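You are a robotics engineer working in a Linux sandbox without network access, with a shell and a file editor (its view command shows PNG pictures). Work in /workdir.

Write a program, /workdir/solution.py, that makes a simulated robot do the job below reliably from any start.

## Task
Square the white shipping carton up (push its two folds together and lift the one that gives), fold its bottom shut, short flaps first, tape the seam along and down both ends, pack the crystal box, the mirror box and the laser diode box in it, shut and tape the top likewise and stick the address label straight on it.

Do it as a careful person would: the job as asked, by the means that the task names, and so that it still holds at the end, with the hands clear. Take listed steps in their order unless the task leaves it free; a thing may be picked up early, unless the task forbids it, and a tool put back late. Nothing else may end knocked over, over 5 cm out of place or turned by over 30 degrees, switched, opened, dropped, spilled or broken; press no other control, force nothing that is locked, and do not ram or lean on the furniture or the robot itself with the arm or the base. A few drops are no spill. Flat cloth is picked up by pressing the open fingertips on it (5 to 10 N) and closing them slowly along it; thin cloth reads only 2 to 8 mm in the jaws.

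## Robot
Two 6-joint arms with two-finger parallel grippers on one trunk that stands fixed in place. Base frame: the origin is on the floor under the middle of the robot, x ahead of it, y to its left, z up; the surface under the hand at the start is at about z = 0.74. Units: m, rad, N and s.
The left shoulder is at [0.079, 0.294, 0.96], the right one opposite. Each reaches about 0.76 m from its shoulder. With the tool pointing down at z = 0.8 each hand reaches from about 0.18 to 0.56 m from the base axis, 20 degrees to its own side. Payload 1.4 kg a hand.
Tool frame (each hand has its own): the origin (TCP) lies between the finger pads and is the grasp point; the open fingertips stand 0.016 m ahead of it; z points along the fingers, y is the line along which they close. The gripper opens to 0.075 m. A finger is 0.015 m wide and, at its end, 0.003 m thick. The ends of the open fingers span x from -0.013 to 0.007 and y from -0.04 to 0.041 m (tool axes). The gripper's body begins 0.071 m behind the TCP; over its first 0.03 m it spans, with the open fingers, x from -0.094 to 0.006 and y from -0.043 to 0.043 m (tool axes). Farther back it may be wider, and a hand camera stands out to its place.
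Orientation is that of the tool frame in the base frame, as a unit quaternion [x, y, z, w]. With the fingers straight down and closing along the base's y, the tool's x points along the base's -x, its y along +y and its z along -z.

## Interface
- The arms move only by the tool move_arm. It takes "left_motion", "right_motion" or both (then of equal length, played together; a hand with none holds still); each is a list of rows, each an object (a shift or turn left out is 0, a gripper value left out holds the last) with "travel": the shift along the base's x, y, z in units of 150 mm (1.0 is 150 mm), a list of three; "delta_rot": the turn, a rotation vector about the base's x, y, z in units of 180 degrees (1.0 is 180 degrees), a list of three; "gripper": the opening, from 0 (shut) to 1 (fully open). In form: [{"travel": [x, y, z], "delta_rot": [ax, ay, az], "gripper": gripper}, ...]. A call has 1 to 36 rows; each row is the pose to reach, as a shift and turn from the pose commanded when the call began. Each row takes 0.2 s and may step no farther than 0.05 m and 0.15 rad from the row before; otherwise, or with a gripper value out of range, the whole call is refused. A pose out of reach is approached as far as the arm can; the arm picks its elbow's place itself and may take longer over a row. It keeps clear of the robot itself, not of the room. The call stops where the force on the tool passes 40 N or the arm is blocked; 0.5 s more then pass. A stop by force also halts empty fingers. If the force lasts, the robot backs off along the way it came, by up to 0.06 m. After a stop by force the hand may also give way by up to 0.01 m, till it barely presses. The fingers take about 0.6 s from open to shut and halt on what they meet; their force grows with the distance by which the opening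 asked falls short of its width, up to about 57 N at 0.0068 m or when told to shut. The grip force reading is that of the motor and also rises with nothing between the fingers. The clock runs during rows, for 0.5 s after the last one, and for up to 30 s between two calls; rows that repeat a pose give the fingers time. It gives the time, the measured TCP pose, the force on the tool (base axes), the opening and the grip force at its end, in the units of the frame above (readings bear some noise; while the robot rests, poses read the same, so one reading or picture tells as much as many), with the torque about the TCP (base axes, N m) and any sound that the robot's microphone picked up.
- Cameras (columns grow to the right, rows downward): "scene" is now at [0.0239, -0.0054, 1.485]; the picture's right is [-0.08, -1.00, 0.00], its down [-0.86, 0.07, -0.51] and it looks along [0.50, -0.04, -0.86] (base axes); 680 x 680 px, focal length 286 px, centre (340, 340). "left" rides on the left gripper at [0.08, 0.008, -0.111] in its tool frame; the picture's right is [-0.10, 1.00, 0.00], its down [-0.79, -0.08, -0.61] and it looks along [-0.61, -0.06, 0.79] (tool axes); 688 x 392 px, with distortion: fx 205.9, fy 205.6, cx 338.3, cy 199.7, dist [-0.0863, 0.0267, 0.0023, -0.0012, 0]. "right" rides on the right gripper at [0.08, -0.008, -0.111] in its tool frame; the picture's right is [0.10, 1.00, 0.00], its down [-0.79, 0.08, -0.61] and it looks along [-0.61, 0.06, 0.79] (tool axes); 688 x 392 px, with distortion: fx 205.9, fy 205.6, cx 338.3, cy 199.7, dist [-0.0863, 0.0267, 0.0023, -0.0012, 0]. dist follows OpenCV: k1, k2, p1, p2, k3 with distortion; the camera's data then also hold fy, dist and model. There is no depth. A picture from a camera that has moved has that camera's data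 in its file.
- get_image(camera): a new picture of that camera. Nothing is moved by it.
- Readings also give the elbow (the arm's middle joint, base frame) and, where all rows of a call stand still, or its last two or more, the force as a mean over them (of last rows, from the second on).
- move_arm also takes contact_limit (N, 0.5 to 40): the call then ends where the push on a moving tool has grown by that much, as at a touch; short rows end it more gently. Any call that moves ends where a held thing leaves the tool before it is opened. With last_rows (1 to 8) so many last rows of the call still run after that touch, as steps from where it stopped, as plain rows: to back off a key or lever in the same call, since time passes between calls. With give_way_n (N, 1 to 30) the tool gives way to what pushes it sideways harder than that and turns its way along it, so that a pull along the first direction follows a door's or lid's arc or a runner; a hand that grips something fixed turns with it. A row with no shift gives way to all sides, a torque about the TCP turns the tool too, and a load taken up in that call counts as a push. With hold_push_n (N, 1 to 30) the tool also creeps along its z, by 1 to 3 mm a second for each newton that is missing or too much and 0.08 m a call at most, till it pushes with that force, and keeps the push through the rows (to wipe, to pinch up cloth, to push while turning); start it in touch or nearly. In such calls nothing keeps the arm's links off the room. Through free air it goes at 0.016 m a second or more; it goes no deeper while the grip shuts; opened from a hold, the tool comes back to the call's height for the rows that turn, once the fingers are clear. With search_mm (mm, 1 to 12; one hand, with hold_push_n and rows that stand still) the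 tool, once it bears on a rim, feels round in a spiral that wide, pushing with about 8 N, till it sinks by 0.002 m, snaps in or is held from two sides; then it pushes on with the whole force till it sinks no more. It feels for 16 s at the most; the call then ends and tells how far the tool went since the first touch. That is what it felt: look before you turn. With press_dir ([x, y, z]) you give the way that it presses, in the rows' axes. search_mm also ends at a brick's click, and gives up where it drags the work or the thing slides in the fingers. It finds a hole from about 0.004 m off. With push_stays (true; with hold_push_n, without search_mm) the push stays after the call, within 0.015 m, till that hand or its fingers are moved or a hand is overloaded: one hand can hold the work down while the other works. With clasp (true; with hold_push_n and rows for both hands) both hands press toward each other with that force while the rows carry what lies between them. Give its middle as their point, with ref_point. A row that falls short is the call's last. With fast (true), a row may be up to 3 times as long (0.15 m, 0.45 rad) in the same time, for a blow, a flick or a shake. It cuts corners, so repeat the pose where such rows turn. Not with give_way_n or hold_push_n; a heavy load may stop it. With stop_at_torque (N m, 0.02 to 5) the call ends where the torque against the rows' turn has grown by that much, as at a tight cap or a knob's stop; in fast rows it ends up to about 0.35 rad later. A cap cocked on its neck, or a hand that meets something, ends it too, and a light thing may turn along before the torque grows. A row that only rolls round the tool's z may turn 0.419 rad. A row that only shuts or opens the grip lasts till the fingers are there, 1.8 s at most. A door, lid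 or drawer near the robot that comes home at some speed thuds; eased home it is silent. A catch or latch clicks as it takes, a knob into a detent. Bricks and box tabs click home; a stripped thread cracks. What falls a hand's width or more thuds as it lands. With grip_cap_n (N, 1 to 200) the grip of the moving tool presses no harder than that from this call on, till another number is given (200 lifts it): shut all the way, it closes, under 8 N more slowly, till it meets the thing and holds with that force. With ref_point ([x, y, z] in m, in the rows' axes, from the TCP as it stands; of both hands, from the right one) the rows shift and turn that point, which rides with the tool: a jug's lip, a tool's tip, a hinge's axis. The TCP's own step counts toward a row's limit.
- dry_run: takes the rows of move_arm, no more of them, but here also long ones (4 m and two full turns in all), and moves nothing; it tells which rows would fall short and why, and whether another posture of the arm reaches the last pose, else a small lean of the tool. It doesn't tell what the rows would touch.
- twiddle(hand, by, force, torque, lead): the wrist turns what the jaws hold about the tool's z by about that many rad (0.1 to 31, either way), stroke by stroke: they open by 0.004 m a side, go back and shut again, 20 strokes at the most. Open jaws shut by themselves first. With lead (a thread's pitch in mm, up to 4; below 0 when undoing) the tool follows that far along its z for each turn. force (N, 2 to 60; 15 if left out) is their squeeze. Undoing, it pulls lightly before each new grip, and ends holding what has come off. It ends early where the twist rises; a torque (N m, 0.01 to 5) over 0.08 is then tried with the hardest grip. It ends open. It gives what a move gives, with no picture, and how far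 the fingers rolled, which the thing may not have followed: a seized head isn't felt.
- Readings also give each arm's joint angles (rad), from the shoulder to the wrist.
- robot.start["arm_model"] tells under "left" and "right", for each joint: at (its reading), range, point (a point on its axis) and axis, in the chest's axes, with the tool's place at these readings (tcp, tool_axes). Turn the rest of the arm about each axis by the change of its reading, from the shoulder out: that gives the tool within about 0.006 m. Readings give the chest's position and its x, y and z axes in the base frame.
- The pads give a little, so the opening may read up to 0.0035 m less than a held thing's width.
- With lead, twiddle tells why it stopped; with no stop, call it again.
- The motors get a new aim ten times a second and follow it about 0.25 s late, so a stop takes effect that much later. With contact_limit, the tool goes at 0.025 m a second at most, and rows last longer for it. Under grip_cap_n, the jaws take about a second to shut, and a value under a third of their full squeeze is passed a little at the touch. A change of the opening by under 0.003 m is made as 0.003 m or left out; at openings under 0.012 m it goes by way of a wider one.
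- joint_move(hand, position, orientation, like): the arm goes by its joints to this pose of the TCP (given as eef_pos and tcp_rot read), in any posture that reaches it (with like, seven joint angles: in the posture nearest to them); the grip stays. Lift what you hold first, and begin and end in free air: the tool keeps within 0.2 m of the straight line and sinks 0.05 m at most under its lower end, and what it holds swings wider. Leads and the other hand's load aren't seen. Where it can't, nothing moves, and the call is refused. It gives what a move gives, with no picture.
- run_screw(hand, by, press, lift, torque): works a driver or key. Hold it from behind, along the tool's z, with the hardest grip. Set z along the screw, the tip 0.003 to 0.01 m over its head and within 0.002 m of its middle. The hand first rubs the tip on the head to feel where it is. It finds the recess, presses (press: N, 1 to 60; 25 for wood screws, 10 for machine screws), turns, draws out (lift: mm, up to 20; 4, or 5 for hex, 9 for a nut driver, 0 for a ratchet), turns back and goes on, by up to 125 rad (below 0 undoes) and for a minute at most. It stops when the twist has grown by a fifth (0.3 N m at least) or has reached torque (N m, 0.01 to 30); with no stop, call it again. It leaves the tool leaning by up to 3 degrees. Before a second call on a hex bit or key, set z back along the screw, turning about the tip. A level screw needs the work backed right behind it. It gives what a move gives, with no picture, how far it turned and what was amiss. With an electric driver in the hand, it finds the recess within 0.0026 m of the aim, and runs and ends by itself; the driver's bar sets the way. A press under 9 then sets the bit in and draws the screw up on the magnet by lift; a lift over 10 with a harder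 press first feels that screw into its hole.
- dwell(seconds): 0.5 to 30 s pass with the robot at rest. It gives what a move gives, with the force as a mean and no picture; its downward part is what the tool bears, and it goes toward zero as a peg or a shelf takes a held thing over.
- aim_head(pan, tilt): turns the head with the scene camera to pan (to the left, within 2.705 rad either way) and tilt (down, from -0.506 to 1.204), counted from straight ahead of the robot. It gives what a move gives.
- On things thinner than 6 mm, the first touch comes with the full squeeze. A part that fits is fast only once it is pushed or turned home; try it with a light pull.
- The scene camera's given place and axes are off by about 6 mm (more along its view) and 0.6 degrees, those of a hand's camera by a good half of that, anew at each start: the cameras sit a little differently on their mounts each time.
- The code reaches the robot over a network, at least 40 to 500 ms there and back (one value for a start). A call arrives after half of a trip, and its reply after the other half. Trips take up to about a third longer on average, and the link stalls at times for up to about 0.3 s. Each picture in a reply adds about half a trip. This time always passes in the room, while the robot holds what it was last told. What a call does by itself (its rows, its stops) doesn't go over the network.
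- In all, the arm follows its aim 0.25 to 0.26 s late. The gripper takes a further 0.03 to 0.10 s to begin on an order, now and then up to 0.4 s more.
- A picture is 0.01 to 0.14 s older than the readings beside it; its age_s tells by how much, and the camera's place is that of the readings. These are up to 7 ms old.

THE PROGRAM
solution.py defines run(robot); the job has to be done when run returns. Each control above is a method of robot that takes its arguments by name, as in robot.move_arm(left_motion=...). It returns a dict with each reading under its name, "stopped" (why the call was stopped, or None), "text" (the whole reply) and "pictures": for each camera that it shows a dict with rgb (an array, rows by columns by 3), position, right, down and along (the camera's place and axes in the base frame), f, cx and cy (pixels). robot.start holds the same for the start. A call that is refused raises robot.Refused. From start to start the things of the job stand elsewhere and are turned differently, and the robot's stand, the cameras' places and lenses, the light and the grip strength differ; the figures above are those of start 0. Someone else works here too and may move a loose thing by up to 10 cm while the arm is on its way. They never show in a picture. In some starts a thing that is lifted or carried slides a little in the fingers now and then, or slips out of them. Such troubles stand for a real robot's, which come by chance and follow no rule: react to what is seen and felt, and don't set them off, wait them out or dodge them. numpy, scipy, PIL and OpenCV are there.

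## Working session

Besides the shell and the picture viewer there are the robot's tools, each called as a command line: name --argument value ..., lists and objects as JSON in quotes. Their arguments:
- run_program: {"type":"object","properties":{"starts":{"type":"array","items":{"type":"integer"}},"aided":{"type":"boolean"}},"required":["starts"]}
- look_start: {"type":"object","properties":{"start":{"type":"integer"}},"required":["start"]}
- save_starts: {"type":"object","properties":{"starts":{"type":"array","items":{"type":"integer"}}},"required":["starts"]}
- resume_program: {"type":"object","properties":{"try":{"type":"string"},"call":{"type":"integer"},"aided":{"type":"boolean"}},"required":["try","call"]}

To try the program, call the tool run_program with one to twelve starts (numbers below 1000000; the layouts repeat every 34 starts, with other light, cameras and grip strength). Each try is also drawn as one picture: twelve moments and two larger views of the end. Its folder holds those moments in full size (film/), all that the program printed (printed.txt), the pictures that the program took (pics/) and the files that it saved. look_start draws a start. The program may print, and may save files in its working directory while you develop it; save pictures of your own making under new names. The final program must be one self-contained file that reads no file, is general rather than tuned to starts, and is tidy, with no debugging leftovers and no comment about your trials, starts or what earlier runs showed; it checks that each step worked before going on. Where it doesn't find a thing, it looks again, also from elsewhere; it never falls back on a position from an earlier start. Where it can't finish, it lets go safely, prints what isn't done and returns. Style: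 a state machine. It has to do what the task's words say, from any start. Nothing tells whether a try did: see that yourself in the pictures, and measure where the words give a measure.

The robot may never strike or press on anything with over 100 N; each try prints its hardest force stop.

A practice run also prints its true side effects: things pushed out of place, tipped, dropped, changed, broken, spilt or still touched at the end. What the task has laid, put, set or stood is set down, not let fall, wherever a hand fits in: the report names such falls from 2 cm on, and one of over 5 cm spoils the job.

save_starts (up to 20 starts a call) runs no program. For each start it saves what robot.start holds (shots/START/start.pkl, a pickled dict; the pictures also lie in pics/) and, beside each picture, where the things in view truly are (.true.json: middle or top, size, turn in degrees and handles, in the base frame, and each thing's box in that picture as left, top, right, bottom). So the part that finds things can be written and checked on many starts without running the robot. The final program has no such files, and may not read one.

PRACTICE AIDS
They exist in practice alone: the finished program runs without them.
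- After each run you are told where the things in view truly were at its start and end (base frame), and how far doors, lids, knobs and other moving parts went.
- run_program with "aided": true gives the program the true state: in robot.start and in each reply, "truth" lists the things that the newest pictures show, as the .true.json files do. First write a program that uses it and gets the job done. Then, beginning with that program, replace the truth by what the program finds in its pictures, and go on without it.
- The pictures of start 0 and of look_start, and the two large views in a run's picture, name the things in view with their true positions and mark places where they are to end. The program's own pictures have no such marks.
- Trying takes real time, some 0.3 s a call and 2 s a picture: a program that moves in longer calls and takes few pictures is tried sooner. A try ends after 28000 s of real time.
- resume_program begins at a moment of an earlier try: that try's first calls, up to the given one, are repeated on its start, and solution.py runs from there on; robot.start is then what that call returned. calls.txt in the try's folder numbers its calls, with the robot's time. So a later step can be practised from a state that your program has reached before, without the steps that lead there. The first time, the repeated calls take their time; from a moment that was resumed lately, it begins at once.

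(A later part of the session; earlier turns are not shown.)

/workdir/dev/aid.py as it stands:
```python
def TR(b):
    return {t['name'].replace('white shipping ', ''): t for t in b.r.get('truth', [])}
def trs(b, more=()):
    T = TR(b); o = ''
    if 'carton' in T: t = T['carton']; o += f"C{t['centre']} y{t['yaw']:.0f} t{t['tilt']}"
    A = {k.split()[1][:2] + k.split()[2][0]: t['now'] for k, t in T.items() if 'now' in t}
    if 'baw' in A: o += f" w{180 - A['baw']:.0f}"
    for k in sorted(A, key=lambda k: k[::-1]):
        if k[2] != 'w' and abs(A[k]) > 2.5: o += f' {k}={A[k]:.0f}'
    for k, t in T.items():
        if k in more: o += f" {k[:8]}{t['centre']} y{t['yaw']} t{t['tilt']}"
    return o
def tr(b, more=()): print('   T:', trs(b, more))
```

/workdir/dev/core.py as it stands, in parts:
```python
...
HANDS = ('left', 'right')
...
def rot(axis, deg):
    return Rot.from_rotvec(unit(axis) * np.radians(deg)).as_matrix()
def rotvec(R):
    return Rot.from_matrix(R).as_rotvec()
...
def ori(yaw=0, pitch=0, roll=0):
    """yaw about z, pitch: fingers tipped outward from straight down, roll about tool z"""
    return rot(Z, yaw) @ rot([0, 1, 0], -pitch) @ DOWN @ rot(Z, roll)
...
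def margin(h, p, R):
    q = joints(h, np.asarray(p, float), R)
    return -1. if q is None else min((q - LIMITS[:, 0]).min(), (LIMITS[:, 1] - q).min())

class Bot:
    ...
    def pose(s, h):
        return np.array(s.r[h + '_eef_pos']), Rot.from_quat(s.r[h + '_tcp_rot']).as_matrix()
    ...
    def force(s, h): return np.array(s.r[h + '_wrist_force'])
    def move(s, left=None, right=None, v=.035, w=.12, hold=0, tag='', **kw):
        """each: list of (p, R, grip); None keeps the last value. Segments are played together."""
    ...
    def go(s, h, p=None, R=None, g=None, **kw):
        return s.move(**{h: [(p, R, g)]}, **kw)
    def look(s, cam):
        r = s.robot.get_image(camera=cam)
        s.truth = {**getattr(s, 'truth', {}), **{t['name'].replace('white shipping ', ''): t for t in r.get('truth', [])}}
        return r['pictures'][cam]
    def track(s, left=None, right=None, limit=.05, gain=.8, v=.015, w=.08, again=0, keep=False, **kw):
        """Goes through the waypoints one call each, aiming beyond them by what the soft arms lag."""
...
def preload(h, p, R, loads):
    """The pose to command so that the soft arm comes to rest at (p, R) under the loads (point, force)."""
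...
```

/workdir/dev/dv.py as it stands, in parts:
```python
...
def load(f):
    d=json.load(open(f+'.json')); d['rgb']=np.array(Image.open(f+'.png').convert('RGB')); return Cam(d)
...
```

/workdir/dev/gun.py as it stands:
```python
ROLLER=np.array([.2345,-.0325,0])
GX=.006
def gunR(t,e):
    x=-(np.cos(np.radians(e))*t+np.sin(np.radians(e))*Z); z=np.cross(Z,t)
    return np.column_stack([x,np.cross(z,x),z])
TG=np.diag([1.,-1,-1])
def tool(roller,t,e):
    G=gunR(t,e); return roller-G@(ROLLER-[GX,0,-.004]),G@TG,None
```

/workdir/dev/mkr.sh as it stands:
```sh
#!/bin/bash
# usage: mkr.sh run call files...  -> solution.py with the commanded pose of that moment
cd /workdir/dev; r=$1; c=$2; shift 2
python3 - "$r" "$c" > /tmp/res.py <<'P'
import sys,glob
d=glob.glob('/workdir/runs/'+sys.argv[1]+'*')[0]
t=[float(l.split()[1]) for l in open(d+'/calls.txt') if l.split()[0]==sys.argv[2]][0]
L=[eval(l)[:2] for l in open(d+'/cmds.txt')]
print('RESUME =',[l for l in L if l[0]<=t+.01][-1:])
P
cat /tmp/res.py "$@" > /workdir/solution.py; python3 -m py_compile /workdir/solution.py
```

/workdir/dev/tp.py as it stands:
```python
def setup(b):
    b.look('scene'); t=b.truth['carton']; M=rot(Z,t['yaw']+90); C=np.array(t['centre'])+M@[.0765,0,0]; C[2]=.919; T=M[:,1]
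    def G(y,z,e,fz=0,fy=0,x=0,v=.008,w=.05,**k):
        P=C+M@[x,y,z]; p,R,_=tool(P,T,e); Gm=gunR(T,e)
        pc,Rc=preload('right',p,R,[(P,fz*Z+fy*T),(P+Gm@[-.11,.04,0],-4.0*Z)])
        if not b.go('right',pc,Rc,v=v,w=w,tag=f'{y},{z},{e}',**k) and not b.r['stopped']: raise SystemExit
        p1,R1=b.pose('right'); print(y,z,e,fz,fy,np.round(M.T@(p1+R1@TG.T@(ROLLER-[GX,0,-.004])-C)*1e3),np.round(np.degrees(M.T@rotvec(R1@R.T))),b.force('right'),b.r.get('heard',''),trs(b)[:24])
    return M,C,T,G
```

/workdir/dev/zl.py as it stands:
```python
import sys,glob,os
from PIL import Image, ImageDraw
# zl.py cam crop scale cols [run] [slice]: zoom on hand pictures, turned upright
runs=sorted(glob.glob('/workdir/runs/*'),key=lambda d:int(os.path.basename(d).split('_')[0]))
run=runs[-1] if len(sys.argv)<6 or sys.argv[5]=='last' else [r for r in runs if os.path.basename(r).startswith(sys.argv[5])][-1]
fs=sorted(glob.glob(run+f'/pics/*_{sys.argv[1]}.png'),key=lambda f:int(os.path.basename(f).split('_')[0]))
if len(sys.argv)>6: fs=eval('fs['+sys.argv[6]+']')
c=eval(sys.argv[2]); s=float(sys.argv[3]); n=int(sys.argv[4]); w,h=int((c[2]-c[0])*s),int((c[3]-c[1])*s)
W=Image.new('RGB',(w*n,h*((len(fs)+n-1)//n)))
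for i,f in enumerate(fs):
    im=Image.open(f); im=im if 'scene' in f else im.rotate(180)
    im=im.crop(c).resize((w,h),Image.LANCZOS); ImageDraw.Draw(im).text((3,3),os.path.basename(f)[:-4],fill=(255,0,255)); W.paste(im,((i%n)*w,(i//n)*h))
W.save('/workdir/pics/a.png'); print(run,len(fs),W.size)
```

View /workdir/pics/a.png

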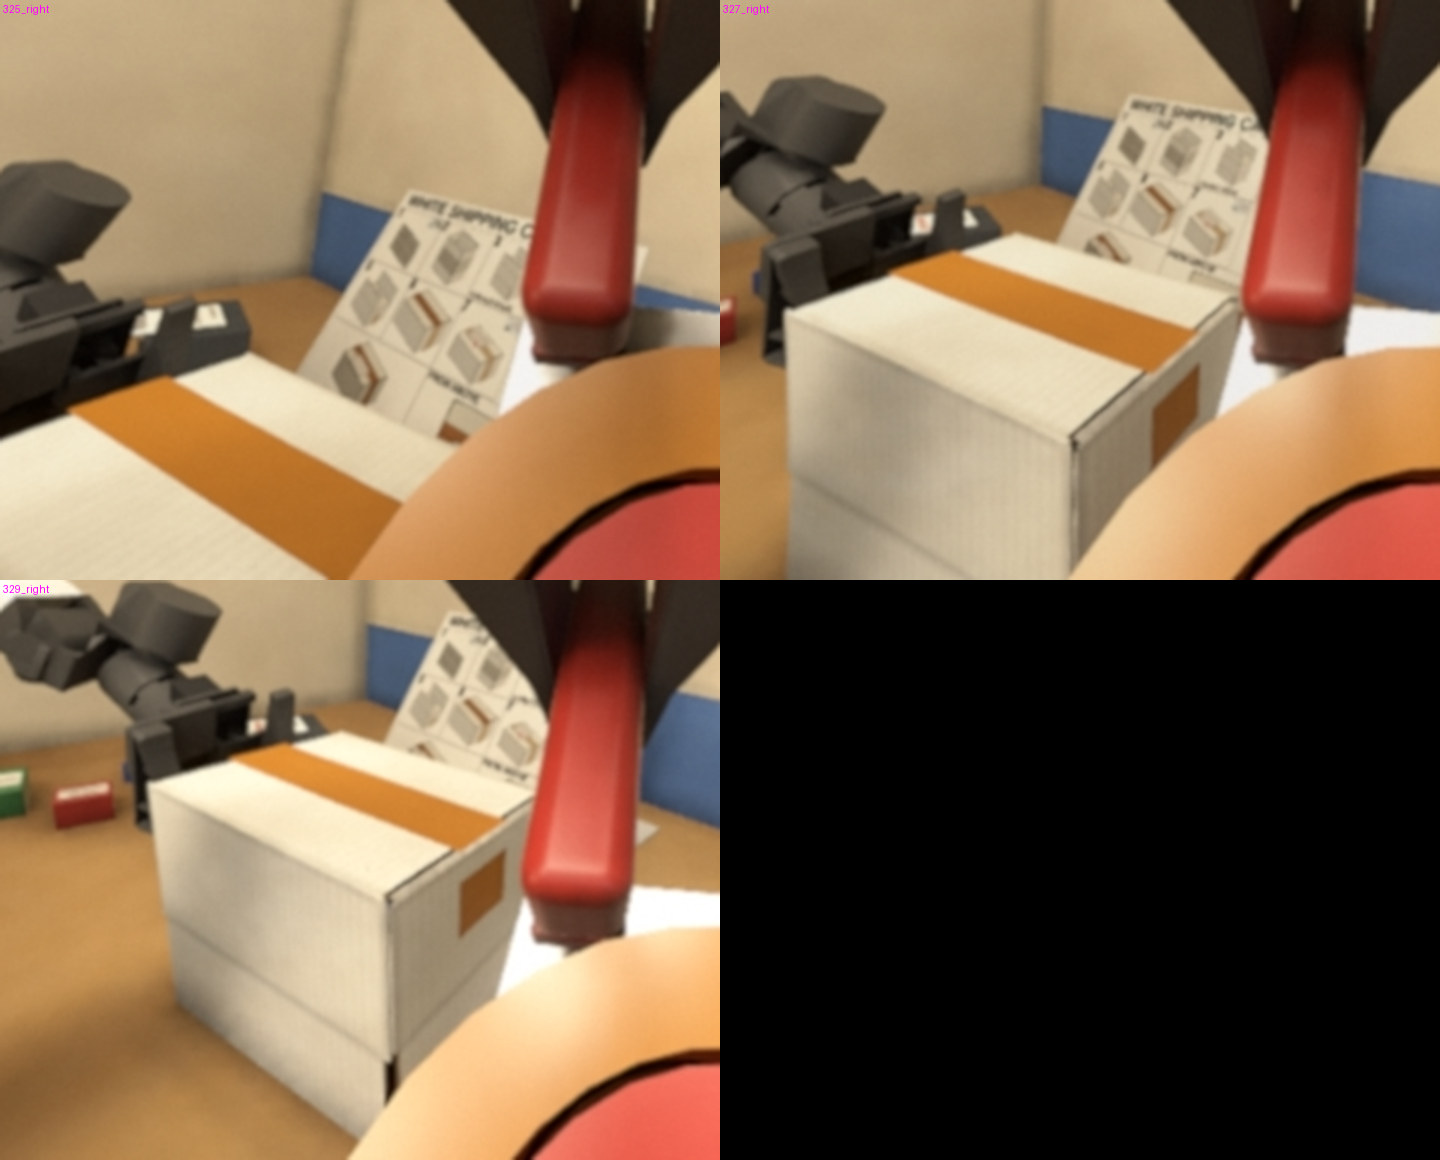

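```bash
cd /workdir; cat > dev/e16.py <<'E'
def run(robot):
    b=Bot(robot); b.verbose=False; M,C,T,G=setup(b)
    G(-.16,.06,100); G(-.095,.05,90,x=.035)
    for x in (.035,.03,.025,.02,.015,.01):
        G(-.095,.03,90,x=x);G(-.095,.0125,90,6,x=x)
        if b.r.get('heard'): break
    b.look('left')
    for z in (.03,.05,.06,.07,.08,.09,.1,.12):
        G(-.095,z,90,x=.0)
        if 'snap' in str(b.r.get('heard')): break
    b.look('left'); G(-.04,.04,90)
    for f in (1,2,3,3.5,4,5,6):
        G(-.04,.0125,90,f)
        if b.r.get('heard'): break
    G(-.03,.0125,90,5);b.look('left'); G(-.01,.02,100);G(.01,.022,110); G(.02,.022,120); G(.02,.022,128); G(.025,.022,135);b.look('left'); G(.025,.022,135,3); G(.025,.03,140,3); b.look('left'); G(0,.05,110); b.look('scene')
E
dev/mkr.sh 038 167 core.py aid.py gun.py tp.py e16.py
```

```text
(no output)
```

resume_program --try "038_start20" --call 167 --aided true

```text
start 20: the program ran to its end; ended at 464 s after 41 calls; force stops 0; side effects: pk carton front bottom is still touched; pk gun is still touched; picture: runs/049_start20/film.png
truly, at the start (base frame, m): white shipping carton middle [0.41, -0.111, 0.742], turned -88.0 degrees; crystal box middle [0.315, 0.209, 0.757], turned 171.0 degrees; white shipping carton inside top [0.365, -0.113, 0.818], turned -88.0 degrees; mirror box middle [0.371, 0.118, 0.757], turned -10.0 degrees; laser diode box middle [0.462, 0.199, 0.755], turned 42.0 degrees; address label middle [0.578, 0.125, 0.815], turned -105.0 degrees; white shipping carton front bottom flap middle [0.321, -0.114, 0.742], turned to 0.0 degrees (shut 90.0, open 0.0); white shipping carton left bottom flap middle [0.324, -0.079, 0.748], turned to 0.0 degrees (shut 90.0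, open 0.0); white shipping carton back bottom flap middle [0.326, -0.264, 0.751], turned to 0.0 degrees (shut 90.0, open 0.0); white shipping carton left wall middle [0.409, -0.076, 0.748], turned to 2.0 degrees (shut 90.0, open 0.0); white shipping carton back wall middle [0.415, -0.261, 0.751], turned to 178.0 degrees (shut 90.0, open 0.0); white shipping carton left top flap middle [0.493, -0.073, 0.748], turned to 0.0 degrees (shut 90.0, open 0.0); white shipping carton front top flap middle [0.498, -0.108, 0.742], turned to 0.0 degrees (shut 90.0, open 0.0); white shipping carton back top flap middle [0.503, -0.258, 0.751], turned to 0.0 degrees (shut 90.0, open 0.0); label feeder middle [0.604, 0.119, 0.777], turned -105.0 degrees
truly, at the end (base frame, m): white shipping carton middle [0.325, -0.074, 0.866], turned -79.0 degrees; crystal box middle [0.315, 0.209, 0.757], turned 171.0 degrees; white shipping carton inside top [0.4, -0.06, 0.911], turned -79.0 degrees; mirror box middle [0.371, 0.118, 0.757], turned -10.0 degrees; laser diode box middle [0.462, 0.199, 0.755], turned 42.0 degrees; address label middle [0.578, 0.125, 0.815], turned -105.0 degrees; white shipping carton left bottom flap middle [0.387, 0.013, 0.913], turned to 90.0 degrees (shut 90.0, open 0.0); white shipping carton left wall middle [0.38, 0.05, 0.866], turned to 89.9 degrees (shut 90.0, open 0.0); white shipping carton back bottom flap middle [0.439, -0.053, 0.917], turned to 90.1 degrees (shut 90.0, open 0.0); white shipping carton front bottom flap middle [0.363, -0.067, 0.917], turned to 90.3 degrees (shut 90.0, open 0.0); white shipping carton back wall middle [0.476, -0.046, 0.866], turned to 90.1 degrees (shut 90.0, open 0.0); red tape gun middle [0.425, -0.136, 1.051],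 turned 129.0 degrees; white shipping carton left top flap middle [0.38, 0.049, 0.782], turned to 1.2 degrees (shut 90.0, open 0.0); white shipping carton front top flap middle [0.326, -0.074, 0.778], turned to 2.0 degrees (shut 90.0, open 0.0); label feeder middle [0.604, 0.119, 0.777], turned -105.0 degrees
truly, parts that move: white shipping carton front bottom flap turns from 90 (shut) to 0 (open) degrees: 0 at the start, 0 to 90.3 on the way, 90.3 at the end; white shipping carton left bottom flap turns from 90 (shut) to 0 (open) degrees: 0 at the start, 0 to 90 on the way, 90 at the end; white shipping carton back bottom flap turns from 90 (shut) to 0 (open) degrees: 0 at the start, 0 to 90.3 on the way, 90.1 at the end; white shipping carton left wall turns from 90 (shut) to 0 (open) degrees: 2 at the start, 2 to 89.9 on the way, 89.9 at the end; white shipping carton back wall turns from 90 (shut) to 0 (open) degrees: 178 at the start, 90.1 to 178 on the way, 90.1 at the end; white shipping carton left top flap turns from 90 (shut) to 0 (open) degrees: 0 at the start, 0 to 1.3 on the way, 1.2 at the end; white shipping carton front top flap turns from 90 (shut) to 0 (open) degrees: 0 at the start, 0 to 2 on the way, 2 at the end; white shipping carton back top flap turns from 90 (shut) to 0 (open) degrees: 0 at the start, 0 to 1.6 on the way, 0.4 at the end
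95 0.0125 90 6 0 [ 19. -97.  12.] [-0.  1.  0.] [-1.9 -1.3  0.7]  C[0.326, -0.074, 0.866] 
-0.095 0.03 90 0 0 [ 30. -92.  37.] [ 1. -2. -0.] [ 0.5 -0.6 -4.2]  C[0.326, -0.074, 0.866] 
-0.095 0.0125 90 6 0 [ 14. -96.  12.] [-0.  1.  0.] [-0.9 -1.2  1.2]  C[0.326, -0.074, 0.866] 
-0.095 0.03 90 0 0 [ 23. -91.  35.] [ 1. -1. -0.] [ 0.7 -0.6 -5. ]  C[0.326, -0.074, 0.866] 
-0.095 0.0125 90 6 0 [  9. -96.  12.] [-0.  1.  0.] [ 0.5 -0.6  4.7] rip C[0.326, -0.074, 0.866] 
-0.095 0.03 90 0 0 [ 10. -93.  36.] [ 1. -2.  0.] [-0.2 -1.  -6.6]  C[0.326, -0.074, 0.866] 
-0.095 0.05 90 0 0 [ 11. -91.  61.] [ 1. -2.  0.] [-0.6 -0.4 -5.3]  C[0.326, -0.074, 0.866] 
-0.095 0.06 90 0 0 [ 11. -92.  70.] [ 1. -2.  0.] [-0.6 -1.5 -5.1]  C[0.326, -0.074, 0.866] 
-0.095 0.07 90 0 0 [ 10. -92.  79.] [ 1. -2.  0.] [-0.1 -1.2 -5.8]  C[0.326, -0.074, 0.866] 
-0.095 0.08 90 0 0 [  9. -92.  89.] [ 1. -2.  0.] [-2.  -1.6 -7.5]  C[0.326, -0.074, 0.866] 
-0.095 0.09 90 0 0 [ 11. -91. 100.] [ 1. -2.  0.] [-1.8 -1.8 -7. ]  C[0.326, -0.074, 0.866] 
-0.095 0.1 90 0 0 [ 11. -92. 110.] [ 1. -2. -0.] [ 0.5  0.7 -5.2] snap C[0.326, -0.074, 0.866] 
-0.04 0.04 90 0 0 [  9. -33.  51.] [ 1. -2.  0.] [-1.8 -3.  -6.3]  C[0.326, -0.074, 0.866] 
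-0.04 0.0125 90 1 0 [  6. -36.  19.] [ 1. -1. -0.] [ 0.8  0.7 -2.1]  C[0.326, -0.074, 0.866] 
-0.04 0.0125 90 2 0 [  6. -37.  18.] [ 1. -1.  0.] [ 0.3  1.3 -0.9]  C[0.326, -0.074, 0.866] 
-0.04 0.0125 90 3 0 [  4. -36.  18.] [ 0. -1.  0.] [-0.9 -3.1 -3.6]  C[0.326, -0.074, 0.866] 
-0.04 0.0125 90 3.5 0 [  4. -36.  17.] [ 1. -1.  0.] [1.  0.2 0.2]  C[0.326, -0.074, 0.866] 
-0.04 0.0125 90 4 0 [  1. -39.  13.] [ 0.  0. -0.] [0.5 0.7 1.9] rip C[0.326, -0.074, 0.866] 
-0.03 0.0125 90 5 0 [ -2. -35.  13.] [-1.  1. -0.] [-1.6 -0.9  2.5]  C[0.326, -0.074, 0.866] 
-0.01 0.02 100 0 0 [ 9. -3. 30.] [ 1. -2.  0.] [ 0.6  1.3 -3.3] rip C[0.326, -0.074, 0.866] 
0.01 0.022 110 0 0 [ 9. 17. 35.] [ 1. -2.  0.] [ 1.7  0.2 -3. ]  C[0.326, -0.074, 0.866] 
0.02 0.022 120 0 0 [ 7. 27. 36.] [ 2. -2.  0.] [ 1.7  1.  -2.7]  C[0.326, -0.074, 0.866] 
0.02 0.022 128 0 0 [ 5. 27. 38.] [ 1. -2.  1.] [-0.2 -0.4 -0.8]  C[0.326, -0.074, 0.866] 
0.025 0.022 135 0 0 [17. 30. 61.] [ 1. -7.  1.] [-0.9 -0.4 -1.5]  C[0.325, -0.074, 0.866] 
0.025 0.022 135 3 0 [16. 26. 55.] [-0. -6.  1.] [ 1.4  0.1 -1.7]  C[0.325, -0.074, 0.866] 
0.025 0.03 140 3 0 [17. 22. 60.] [-2. -7.  0.] [ 1.  -0.2  3.3]  C[0.327, -0.074, 0.866] 
0 0.05 110 0 0 [ 8.  6. 64.] [ 2. -2.  0.] [-1.1 -0.3 -4.9]  C[0.325, -0.074, 0.866]
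```

```bash
cd /workdir; cut -c1-90 runs/049*/printed.txt | head -16; python3 dev/sheet.py last scene,left 6 3 "(300,260,440,380)" 3.5
```

```text
-0.16 0.06 100 0 0 [   7. -159.   68.] [ 0. -2.  1.] [-1.1 -1.8 -7.7]  C[0.326, -0.074, 0.
-0.095 0.05 90 0 0 [ 43. -91.  58.] [ 1. -2.  0.] [ 0.4  0.6 -3.6]  C[0.326, -0.074, 0.866
-0.095 0.03 90 0 0 [ 44. -90.  39.] [ 1. -2.  0.] [ 2.2  0.3 -1.8]  C[0.326, -0.074, 0.866
-0.095 0.0125 90 6 0 [ 30. -95.  12.] [-0.  1.  0.] [0.6 0.  4.7]  C[0.326, -0.074, 0.866]
-0.095 0.03 90 0 0 [ 39. -93.  37.] [ 1. -2. -0.] [ 1.9  0.8 -1.4]  C[0.326, -0.074, 0.866
-0.095 0.0125 90 6 0 [ 25. -95.  12.] [-0.  1.  0.] [3.2 1.2 4.9]  C[0.326, -0.074, 0.866]
-0.095 0.03 90 0 0 [ 34. -91.  35.] [ 1. -2. -0.] [-0.4 -0.3 -5.3]  C[0.326, -0.074, 0.866
-0.095 0.0125 90 6 0 [ 19. -97.  12.] [-0.  1.  0.] [-1.9 -1.3  0.7]  C[0.326, -0.074, 0.8
-0.095 0.03 90 0 0 [ 30. -92.  37.] [ 1. -2. -0.] [ 0.5 -0.6 -4.2]  C[0.326, -0.074, 0.866
-0.095 0.0125 90 6 0 [ 14. -96.  12.] [-0.  1.  0.] [-0.9 -1.2  1.2]  C[0.326, -0.074, 0.8
-0.095 0.03 90 0 0 [ 23. -91.  35.] [ 1. -1. -0.] [ 0.7 -0.6 -5. ]  C[0.326, -0.074, 0.866
-0.095 0.0125 90 6 0 [  9. -96.  12.] [-0.  1.  0.] [ 0.5 -0.6  4.7] rip C[0.326, -0.074, 
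-0.095 0.03 90 0 0 [ 10. -93.  36.] [ 1. -2.  0.] [-0.2 -1.  -6.6]  C[0.326, -0.074, 0.866
-0.095 0.05 90 0 0 [ 11. -91.  61.] [ 1. -2.  0.] [-0.6 -0.4 -5.3]  C[0.326, -0.074, 0.866
-0.095 0.06 90 0 0 [ 11. -92.  70.] [ 1. -2.  0.] [-0.6 -1.5 -5.1]  C[0.326, -0.074, 0.866
-0.095 0.07 90 0 0 [ 10. -92.  79.] [ 1. -2.  0.] [-0.1 -1.2 -5.8]  C[0.326, -0.074, 0.866
/workdir/runs/049_start20 6 (1470, 840)
```

View /workdir/pics/a.png

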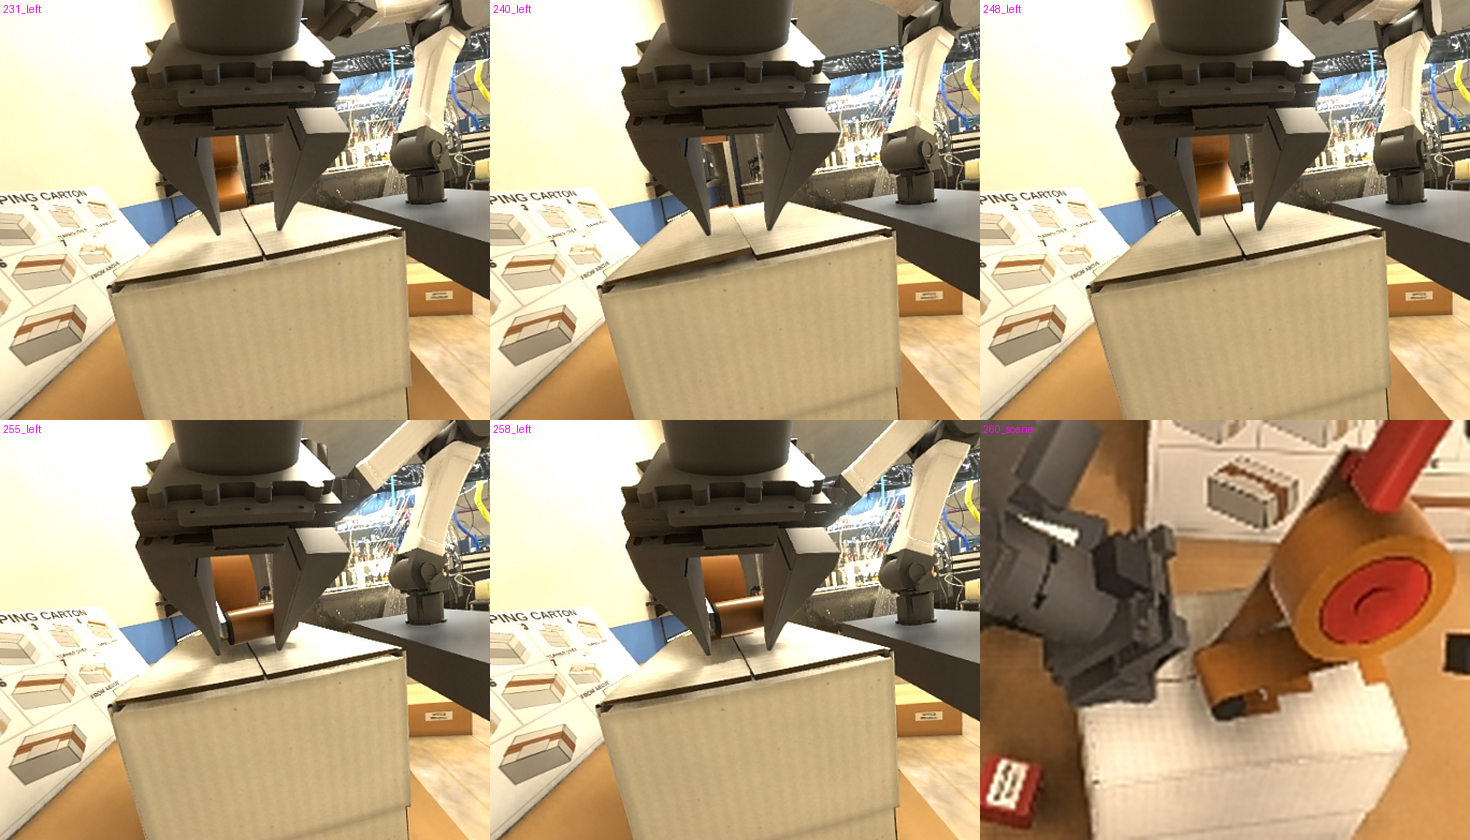

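```bash
cd /workdir; cat > dev/e19.py <<'E'
def run(robot):
    b=Bot(robot); b.verbose=False
    M,C,T,G=setup(b)
    G(.15,.06,90,v=.02); G(.08,.04,90); G(.08,.0125,90,5); G(.1,.0125,90,5); G(.1,.02,90); G(.13,.02,100); G(.15,.01,115); G(.17,.01,125); G(.19,.01,130); G(.21,.01,130); b.look('left')
    M,C,T,G=setup(b)
    for y in (.19,.17,.16,.15,.14,.13,.12,.11): G(y,-.04,80)
    b.look('left')
E
dev/mkr.sh 045 222 core.py aid.py gun.py tp.py e19.py
```

```text
(no output)
```

resume_program --try "045_start20" --call 222 --aided true

```text
start 20: the program ran to its end; ended at 511 s after 22 calls; force stops 0; side effects: pk gun is still touched; picture: runs/050_start20/film.png
truly, at the start (base frame, m): white shipping carton middle [0.41, -0.111, 0.742], turned -88.0 degrees; crystal box middle [0.315, 0.209, 0.757], turned 171.0 degrees; white shipping carton inside top [0.365, -0.113, 0.818], turned -88.0 degrees; mirror box middle [0.371, 0.118, 0.757], turned -10.0 degrees; laser diode box middle [0.462, 0.199, 0.755], turned 42.0 degrees; address label middle [0.578, 0.125, 0.815], turned -105.0 degrees; white shipping carton front bottom flap middle [0.321, -0.114, 0.742], turned to 0.0 degrees (shut 90.0, open 0.0); white shipping carton left bottom flap middle [0.324, -0.079, 0.748], turned to 0.0 degrees (shut 90.0, open 0.0); white shipping carton back bottom flap middle [0.326, -0.264, 0.751], turned to 0.0 degrees (shut 90.0, open 0.0); white shipping carton left wall middle [0.409, -0.076, 0.748], turned to 2.0 degrees (shut 90.0, open 0.0); white shipping carton back wall middle [0.415, -0.261, 0.751], turned to 178.0 degrees (shut 90.0, open 0.0); white shipping carton left top flap middle [0.493, -0.073, 0.748], turned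 to 0.0 degrees (shut 90.0, open 0.0); white shipping carton front top flap middle [0.498, -0.108, 0.742], turned to 0.0 degrees (shut 90.0, open 0.0); white shipping carton back top flap middle [0.503, -0.258, 0.751], turned to 0.0 degrees (shut 90.0, open 0.0); label feeder middle [0.604, 0.119, 0.777], turned -105.0 degrees
truly, at the end (base frame, m): white shipping carton middle [0.375, -0.392, 0.866], turned -81.0 degrees; crystal box middle [0.315, 0.209, 0.757], turned 171.0 degrees; mirror box middle [0.371, 0.118, 0.757], turned -10.0 degrees; laser diode box middle [0.462, 0.199, 0.755], turned 42.0 degrees; address label middle [0.578, 0.125, 0.815], turned -105.0 degrees; label feeder middle [0.604, 0.119, 0.777], turned -105.0 degrees; red tape gun middle [0.434, -0.268, 1.037], turned -88.0 degrees; white shipping carton left bottom flap middle [0.44, -0.307, 0.913], turned to 89.9 degrees (shut 90.0, open 0.0); white shipping carton front bottom flap middle [0.413, -0.386, 0.917], turned to 90.3 degrees (shut 90.0, open 0.0); white shipping carton left wall middle [0.434, -0.269, 0.866], turned to 89.9 degrees (shut 90.0, open 0.0); white shipping carton back wall middle [0.527, -0.368, 0.866], turned to 90.1 degrees (shut 90.0, open 0.0); leaflet middle [0.78, -0.201, 0.873], turned -91.0 degrees; white shipping carton left top flap middle [0.434, -0.27, 0.782], turned to 1.3 degrees (shut 90.0, open 0.0); white shipping carton back top flap middle [0.526, -0.369, 0.778], turned to 1.4 degrees (shut 90.0, open 0.0); white shipping carton front top flap middle [0.375, -0.392, 0.778], turned to 0.1 degrees (shut 90.0, open 0.0); white shipping carton right top flap middle [0.468, -0.49, 0.782], turned to 1.2 degrees (shut 90.0, open 0.0)
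truly, parts that move: white shipping carton front bottom flap turns from 90 (shut) to 0 (open) degrees: 0 at the start, 0 to 90.3 on the way, 90.3 at the end; white shipping carton left bottom flap turns from 90 (shut) to 0 (open) degrees: 0 at the start, 0 to 90 on the way, 89.9 at the end; white shipping carton back bottom flap turns from 90 (shut) to 0 (open) degrees: 0 at the start, 0 to 90.3 on the way, 90.2 at the end; white shipping carton left wall turns from 90 (shut) to 0 (open) degrees: 2 at the start, 2 to 89.9 on the way, 89.9 at the end; white shipping carton back wall turns from 90 (shut) to 0 (open) degrees: 178 at the start, 90.1 to 178 on the way, 90.1 at the end; white shipping carton left top flap turns from 90 (shut) to 0 (open) degrees: 0 at the start, 0 to 1.3 on the way, 1.3 at the end; white shipping carton front top flap turns from 90 (shut) to 0 (open) degrees: 0 at the start, 0 to 0.1 on the way, 0.1 at the end; white shipping carton back top flap turns from 90 (shut) to 0 (open) degrees: 0 at the start, 0 to 1.4 on the way, 1.4 at the end
0.15 0.06 90 0 0 [ 12. 152.  70.] [-0. -2.  0.] [-0.1  0.9 -5.7]  C[0.372, -0.369, 0.866] 
0.08 0.04 90 0 0 [ 9. 79. 51.] [-1. -2.  0.] [-0.3  1.9 -4.3]  C[0.372, -0.369, 0.866] 
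0.08 0.0125 90 5 0 [-5. 81. 11.] [-0.  1.  0.] [ 0.9 -0.2  1.9]  C[0.372, -0.369, 0.866] 
0.1 0.0125 90 5 0 [-3. 97. 12.] [-0.  1. -0.] [-0.4 -2.1  1.6]  C[0.372, -0.369, 0.866] 
0.1 0.02 90 0 0 [ 7. 99. 26.] [-1. -1.  0.] [-2.  -0.2 -6.2]  C[0.372, -0.369, 0.866] 
0.13 0.02 100 0 0 [  8. 130.  30.] [-0. -2.  0.] [-2.2  1.6 -6.4]  C[0.372, -0.369, 0.866] 
0.15 0.01 115 0 0 [  5. 153.  18.] [-0. -1.  1.] [ 2.7 -2.  -1.6]  C[0.372, -0.369, 0.866] 
0.17 0.01 125 0 0 [  2. 175.  18.] [ 0. -1.  1.] [ 1.9 -2.  -1. ]  C[0.372, -0.369, 0.866] 
0.19 0.01 130 0 0 [  1. 192.  17.] [ 0. -1.  1.] [ 0.2 -0.8 -2.7]  C[0.372, -0.369, 0.866] 
0.21 0.01 130 0 0 [  3. 213.  21.] [ 1. -1.  1.] [ 0.8 -1.7 -3.6]  C[0.372, -0.369, 0.866] 
0.19 -0.04 80 0 0 [  6. 195. -34.] [ 1. -1. -0.] [-0.3 -1.1 -5.3]  C[0.371, -0.369, 0.866] 
0.17 -0.04 80 0 0 [ 11. 176. -28.] [ 1. -2. -0.] [-2.   0.  -4.6]  C[0.371, -0.369, 0.866] 
0.16 -0.04 80 0 0 [ 12. 165. -29.] [ 1. -2. -0.] [ 1.3  0.4 -4.8]  C[0.371, -0.369, 0.866] 
0.15 -0.04 80 0 0 [ 11. 154. -27.] [ 0. -2. -0.] [ 1.   1.1 -4.2]  C[0.371, -0.369, 0.866] 
0.14 -0.04 80 0 0 [ 12. 144. -28.] [ 0. -2. -0.] [-0.2  0.5 -0.7]  C[0.371, -0.369, 0.866] 
0.13 -0.04 80 0 0 [ 12. 134. -27.] [ 0. -2.  0.] [ 1.4  1.7 -3.4]  C[0.372, -0.372, 0.866] 
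0.12 -0.04 80 0 0 [ 12. 125. -27.] [ 0. -2.  0.] [ 0.3  1.7 -4. ]  C[0.374, -0.382, 0.866] 
0.11 -0.04 80 0 0 [ 12. 114. -28.] [ 0. -2.  0.] [ 0.7  1.4 -4.2]  C[0.375, -0.392, 0.866]
```

```bash
cd /workdir; tail -1 runs/050*/calls.txt; cat > dev/e19.py <<'E'
def run(robot):
    b=Bot(robot); b.verbose=False
    M,C,T,G=setup(b)
    def H(y,e,fz,fy,dz=0):
        Gm=gunR(T,e); rc=Gm@[-.1035,.06,0]; z=.0525-rc[2]+dz
        P=C+M@[0,y,z]; p,R,_=tool(P,T,e)
        pc,Rc=preload('right',p,R,[(P,fy*T),(P+rc,fz*Z),(P+Gm@[-.11,.04,0],-3.6*Z)])
        b.go('right',pc,Rc,v=.008,w=.05)
        p1,R1=b.pose('right'); print(y,round(z,3),e,fz,fy,np.round(M.T@(p1+R1@TG.T@(ROLLER-[GX,0,-.004])-C)*1e3),np.round(np.degrees(M.T@rotvec(R1@R.T))),b.force('right'),b.r.get('heard',''),trs(b)[:24])
    H(.15,95,0,0,.02); H(.14,95,4,0); H(.138,95,9,0); H(.135,95,10,2); H(.135,95,10,4); H(.135,95,10,5); H(.135,85,10,4); H(.135,75,10,4); b.look('left'); H(.135,105,10,4); H(.135,105,0,0,.03); G(.17,.05,90);b.look('left'); G(.2,.1,90); b.look('left')
E
dev/mkr.sh 050 244 core.py aid.py gun.py tp.py e19.py
```

```text
244 511.1 s get_image
```

resume_program --try "050_start20" --call 244 --aided true

```text
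start 20: the program ran to its end; ended at 543 s after 16 calls; force stops 0; side effects: none; picture: runs/051_start20/film.png
truly, at the start (base frame, m): white shipping carton middle [0.41, -0.111, 0.742], turned -88.0 degrees; crystal box middle [0.315, 0.209, 0.757], turned 171.0 degrees; white shipping carton inside top [0.365, -0.113, 0.818], turned -88.0 degrees; mirror box middle [0.371, 0.118, 0.757], turned -10.0 degrees; laser diode box middle [0.462, 0.199, 0.755], turned 42.0 degrees; address label middle [0.578, 0.125, 0.815], turned -105.0 degrees; white shipping carton front bottom flap middle [0.321, -0.114, 0.742], turned to 0.0 degrees (shut 90.0, open 0.0); white shipping carton left bottom flap middle [0.324, -0.079, 0.748], turned to 0.0 degrees (shut 90.0, open 0.0); white shipping carton back bottom flap middle [0.326, -0.264, 0.751], turned to 0.0 degrees (shut 90.0, open 0.0); white shipping carton left wall middle [0.409, -0.076, 0.748], turned to 2.0 degrees (shut 90.0, open 0.0); white shipping carton back wall middle [0.415, -0.261, 0.751], turned to 178.0 degrees (shut 90.0, open 0.0); white shipping carton left top flap middle [0.493, -0.073, 0.748], turned to 0.0 degrees (shut 90.0, open 0.0); white shipping carton front top flap middle [0.498, -0.108, 0.742], turned to 0.0 degrees (shut 90.0, open 0.0); white shipping carton back top flap middle [0.503, -0.258, 0.751], turned to 0.0 degrees (shut 90.0, open 0.0); label feeder middle [0.604, 0.119, 0.777], turned -105.0 degrees
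truly, at the end (base frame, m): white shipping carton middle [0.386, -0.555, 0.866], turned -77.0 degrees; crystal box middle [0.315, 0.209, 0.757], turned 171.0 degrees; white shipping carton inside top [0.461, -0.538, 0.911], turned -77.0 degrees; mirror box middle [0.371, 0.118, 0.757], turned -10.0 degrees; laser diode box middle [0.462, 0.199, 0.755], turned 42.0 degrees; address label middle [0.578, 0.125, 0.815], turned -105.0 degrees; label feeder middle [0.604, 0.119, 0.777], turned -105.0 degrees; leaflet middle [0.78, -0.201, 0.873], turned -91.0 degrees
truly, parts that move: white shipping carton front bottom flap turns from 90 (shut) to 0 (open) degrees: 0 at the start, 0 to 90.3 on the way, 90.2 at the end; white shipping carton left bottom flap turns from 90 (shut) to 0 (open) degrees: 0 at the start, 0 to 90 on the way, 90 at the end; white shipping carton back bottom flap turns from 90 (shut) to 0 (open) degrees: 0 at the start, 0 to 90.3 on the way, 90.2 at the end; white shipping carton left wall turns from 90 (shut) to 0 (open) degrees: 2 at the start, 2 to 89.9 on the way, 89.9 at the end; white shipping carton back wall turns from 90 (shut) to 0 (open) degrees: 178 at the start, 90.1 to 178 on the way, 90.1 at the end; white shipping carton left top flap turns from 90 (shut) to 0 (open) degrees: 0 at the start, 0 to 1.3 on the way, 1.2 at the end; white shipping carton front top flap turns from 90 (shut) to 0 (open) degrees: 0 at the start, 0 to 1.1 on the way, 1 at the end; white shipping carton back top flap turns from 90 (shut) to 0 (open) degrees: 0 at the start, 0 to 1.4 on the way, 0.3 at the end
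0.15 -0.025 95 0 0 [  3. 150. -23.] [-0. -1.  0.] [-1.4  0.8 -4.7]  C[0.375, -0.392, 0.866] 
0.14 -0.045 95 4 0 [  2. 162. -33.] [ 2. -1.  2.] [-0.5  3.6 -0.7]  C[0.375, -0.392, 0.866] 
0.138 -0.045 95 9 0 [ -7. 172. -37.] [5. 1. 3.] [-1.6  3.2  6.8]  C[0.374, -0.392, 0.866] 
0.135 -0.045 95 10 2 [ -6. 157. -40.] [2. 1. 2.] [-0.9  5.2  7.7]  C[0.376, -0.404, 0.866] 
0.135 -0.045 95 10 4 [ -67.  101. -109.] [-4. 15. -5.] [ 0.2 -0.7 -0.8]  C[0.386, -0.555, 0.866] 
!! 522.7  stopped in row 1 (right hand): the held thing left the tool; the commanded pose is now the measured one
0.135 -0.045 95 10 5 [ -69.   96. -110.] [-5. 15. -5.] [0.6 0.8 1.2]  C[0.386, -0.555, 0.866] 
0.135 -0.056 85 10 4 [ -91.   86. -123.] [-6. 17. -6.] [ 1.5 -0.6 -0.1]  C[0.386, -0.555, 0.866] 
0.135 -0.063 75 10 4 [-101.   76. -125.] [-8. 18. -6.] [ 1.  -0.4  1.9]  C[0.386, -0.555, 0.866] 
0.135 -0.032 105 10 4 [-49.  93. -96.] [-5. 12. -6.] [ 0.7  0.4 -1.4]  C[0.386, -0.555, 0.866] 
0.135 -0.002 105 0 0 [ 27. 125.  31.] [-3. -7. -0.] [ 0.4 -0.1 -0.4]  C[0.386, -0.555, 0.866] 
0.17 0.05 90 0 0 [ 41. 169. 105.] [ -0. -11.   0.] [ 1.1 -1.   1. ]  C[0.386, -0.555, 0.866] 
0.2 0.1 90 0 0 [ 37. 203. 156.] [  1. -11.   0.] [-1.9  0.4 -3.8]  C[0.386, -0.555, 0.866]
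```

```bash
cd /workdir; python3 dev/zl.py left "(400,60,580,240)" 2.6 3
```

```text
/workdir/runs/051_start20 4 (1404, 936)
```

View /workdir/pics/a.png

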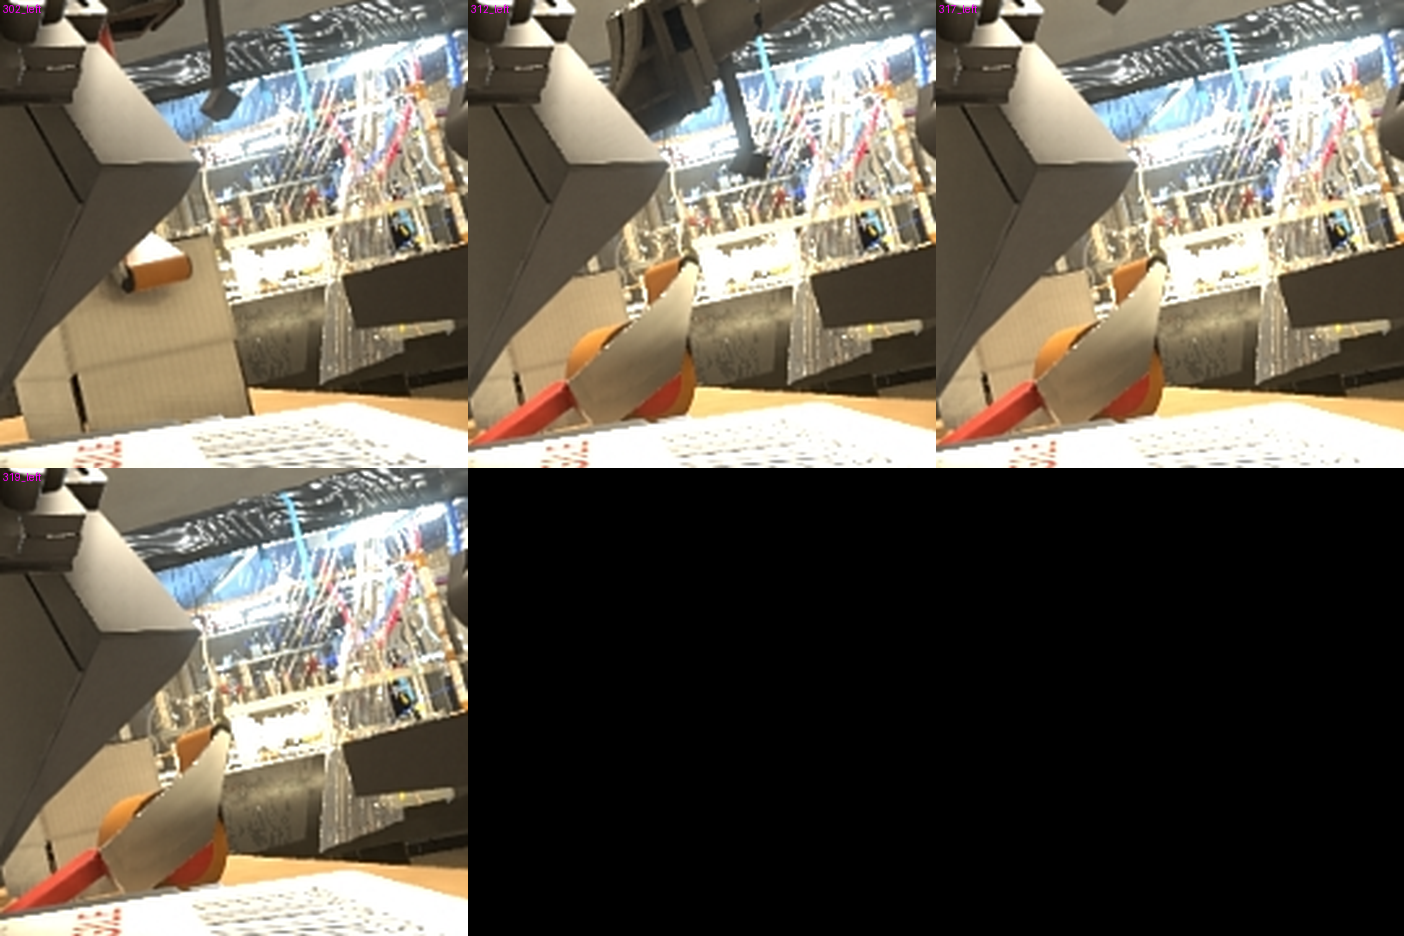

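```bash
cd /workdir; cat > /tmp/l.py <<'E'
exec(open('/workdir/dev/core.py').read())
import json,glob
for s in range(34):
    T={}
    for f in glob.glob(f'/workdir/shots/{s}/pics/*.true.json'):
        T.update({t['name']:t for t in json.load(open(f))['things']})
    t=T.get('address label')
    if not t: print(s,'none'); continue
    c=np.array(t['centre']); a=t['yaw']+90; d=rot(Z,a)[:,0]; P=c-.045*d
    o=f"{s} {c[:2]} a{a:.0f} "
    for h in HANDS:
        o+=' | '+h[0]
        for da in (-60,-30,0,30,60):
            ps=[p for p in range(90,40,-5) if max(margin(h,P,ori(a+da,p,r)) for r in (90,-90))>.08]
            o+=f' {ps[0] if ps else 0:2d}'
    print(o)
E
python3 /tmp/l.py
```

```text
0 [0.585 0.142] a1  | l 90 80 80 90  0 | r  0  0 90 90 90
1 [0.586 0.11 ] a-18  | l 90 85 75 85 90 | r  0  0 90 90 90
2 [ 0.57  -0.101] a-49  | l  0 90 90 90 90 | r  0  0  0 90 85
3 [0.655 0.12 ] a0  | l 90 90 90 90  0 | r  0  0 90 90 90
4 [0.523 0.136] a-13  | l 85 75 70 80 80 | r  0  0 90 90 90
5 [0.505 0.17 ] a0  | l 85 70 70 85 75 | r  0  0 90 90 90
6 [0.58  0.163] a-13  | l 90 85 75 85 90 | r  0  0 90 90 90
7 [0.606 0.107] a2  | l 90 80 85 90  0 | r  0 90 90 90 90
8 [0.552 0.12 ] a7  | l 85 75 80 90  0 | r  0 90 90 90 90
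9 [0.448 0.225] a1  | l 80 65 65 80 85 | r  0  0 90 90 90
10 [0.586 0.17 ] a25  | l 80 80 90 80  0 | r  0 90 90 90 90
11 [0.652 0.147] a-30  | l  0 90 90 85 90 | r  0  0  0 90 90
12 [0.581 0.14 ] a18  | l 80 80 85 80  0 | r  0 90 90 90 90
13 [0.593 0.132] a-21  | l 90 85 80 85 90 | r  0  0 90 90 90
14 [0.535 0.155] a-7  | l 85 75 75 85 80 | r  0  0 90 90 90
15 [0.412 0.32 ] a-5  | l 85 80 60 65 85 | r  0  0  0 90 90
16 [0.59  0.167] a0  | l 90 80 80 90 60 | r  0  0 90 90 90
17 [0.628 0.215] a-13  | l 90 90 80 85 90 | r  0  0  0 90 90
18 [0.499 0.163] a-1  | l 80 70 70 85 75 | r  0  0 90 90 90
19 [0.622 0.098] a0  | l 90 85 85 90  0 | r  0 90 90 90 90
20 [0.578 0.125] a-15  | l 90 85 75 85 85 | r  0  0 90 90 90
21 [0.441 0.209] a-2  | l 85 65 65 80 85 | r  0  0 90 90 90
22 [0.544 0.237] a1  | l 85 75 70 85 80 | r  0  0 90 90 90
23 [0.53  0.256] a-1  | l 85 75 70 80 80 | r  0  0 90 90 90
24 [0.49  0.161] a14  | l 75 65 80 80 45 | r  0 90 90 90 90
25 [0.686 0.099] a7  | l 90 90 90 90  0 | r  0 90 90 90 90
26 [0.582 0.09 ] a-21  | l 90 85 75 85 90 | r  0  0 90 90 90
27 [0.588 0.117] a-4  | l 90 80 80 90  0 | r  0  0 90 90 90
28 [0.679 0.121] a-8  | l 90 90 90 90  0 | r  0  0 90 90 90
29 [0.602 0.085] a-7  | l 90 85 85 90  0 | r  0  0 90 90 90
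30 [0.602 0.1  ] a-13  | l 90 85 80 90 80 | r  0  0 90 90 90
31 [0.427 0.201] a13  | l 70 60 75 80 65 | r  0  0 90 90 90
32 [0.569 0.141] a-36  | l  0 90 80 75 85 | r  0  0  0 90 90
33 [ 0.615 -0.052] a-24  | l 90 90 90 90  0 | r  0  0 90 90 85
```

```bash
cd /workdir; cat > dev/e20.py <<'E'
def run(robot):
    b=Bot(robot); b.verbose=True
    b.move(right=[([.42,-.2,1.22],ori(10,85)),([.45,-.5,1.15],ori(0,85))]); b.move(left=[([.36,.06,1.0],),([.40,.2,.98],ori(-15,50))])
    b.look('left'); b.look('scene'); t=b.truth['address label']; print(t)
    c=np.array(t['centre']); a=t['yaw']+90; d=rot(Z,a)[:,0]; R=ori(a,72,90)
    b.move(left=[(c-.1*d+.06*Z,ori(a,65,90),.04),(c-.095*d+.005*Z,R)]); b.look('left')
    b.track(left=[(c-.08*d+.004*Z,R,.04),(c-.05*d+.003*Z,R,.04)],again=1); b.look('left'); b.look('scene')
    b.go('left',None,None,0,hold=3,grip_cap_n=20); b.look('left')
    p=b.cmd['left'][0]
    for k in (.02,.05,.09):
        b.go('left',p-k*d+k*.4*Z,v=.008); b.look('left'); tr(b,['address label','label feeder'])
    b.go('left',p-.09*d+.2*Z); b.look('left'); b.look('scene');  tr(b,['address label','label feeder']); print(b.truth['address label'])
E
dev/mkr.sh 043 190 core.py aid.py gun.py tp.py e20.py
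```

```text
(no output)
```

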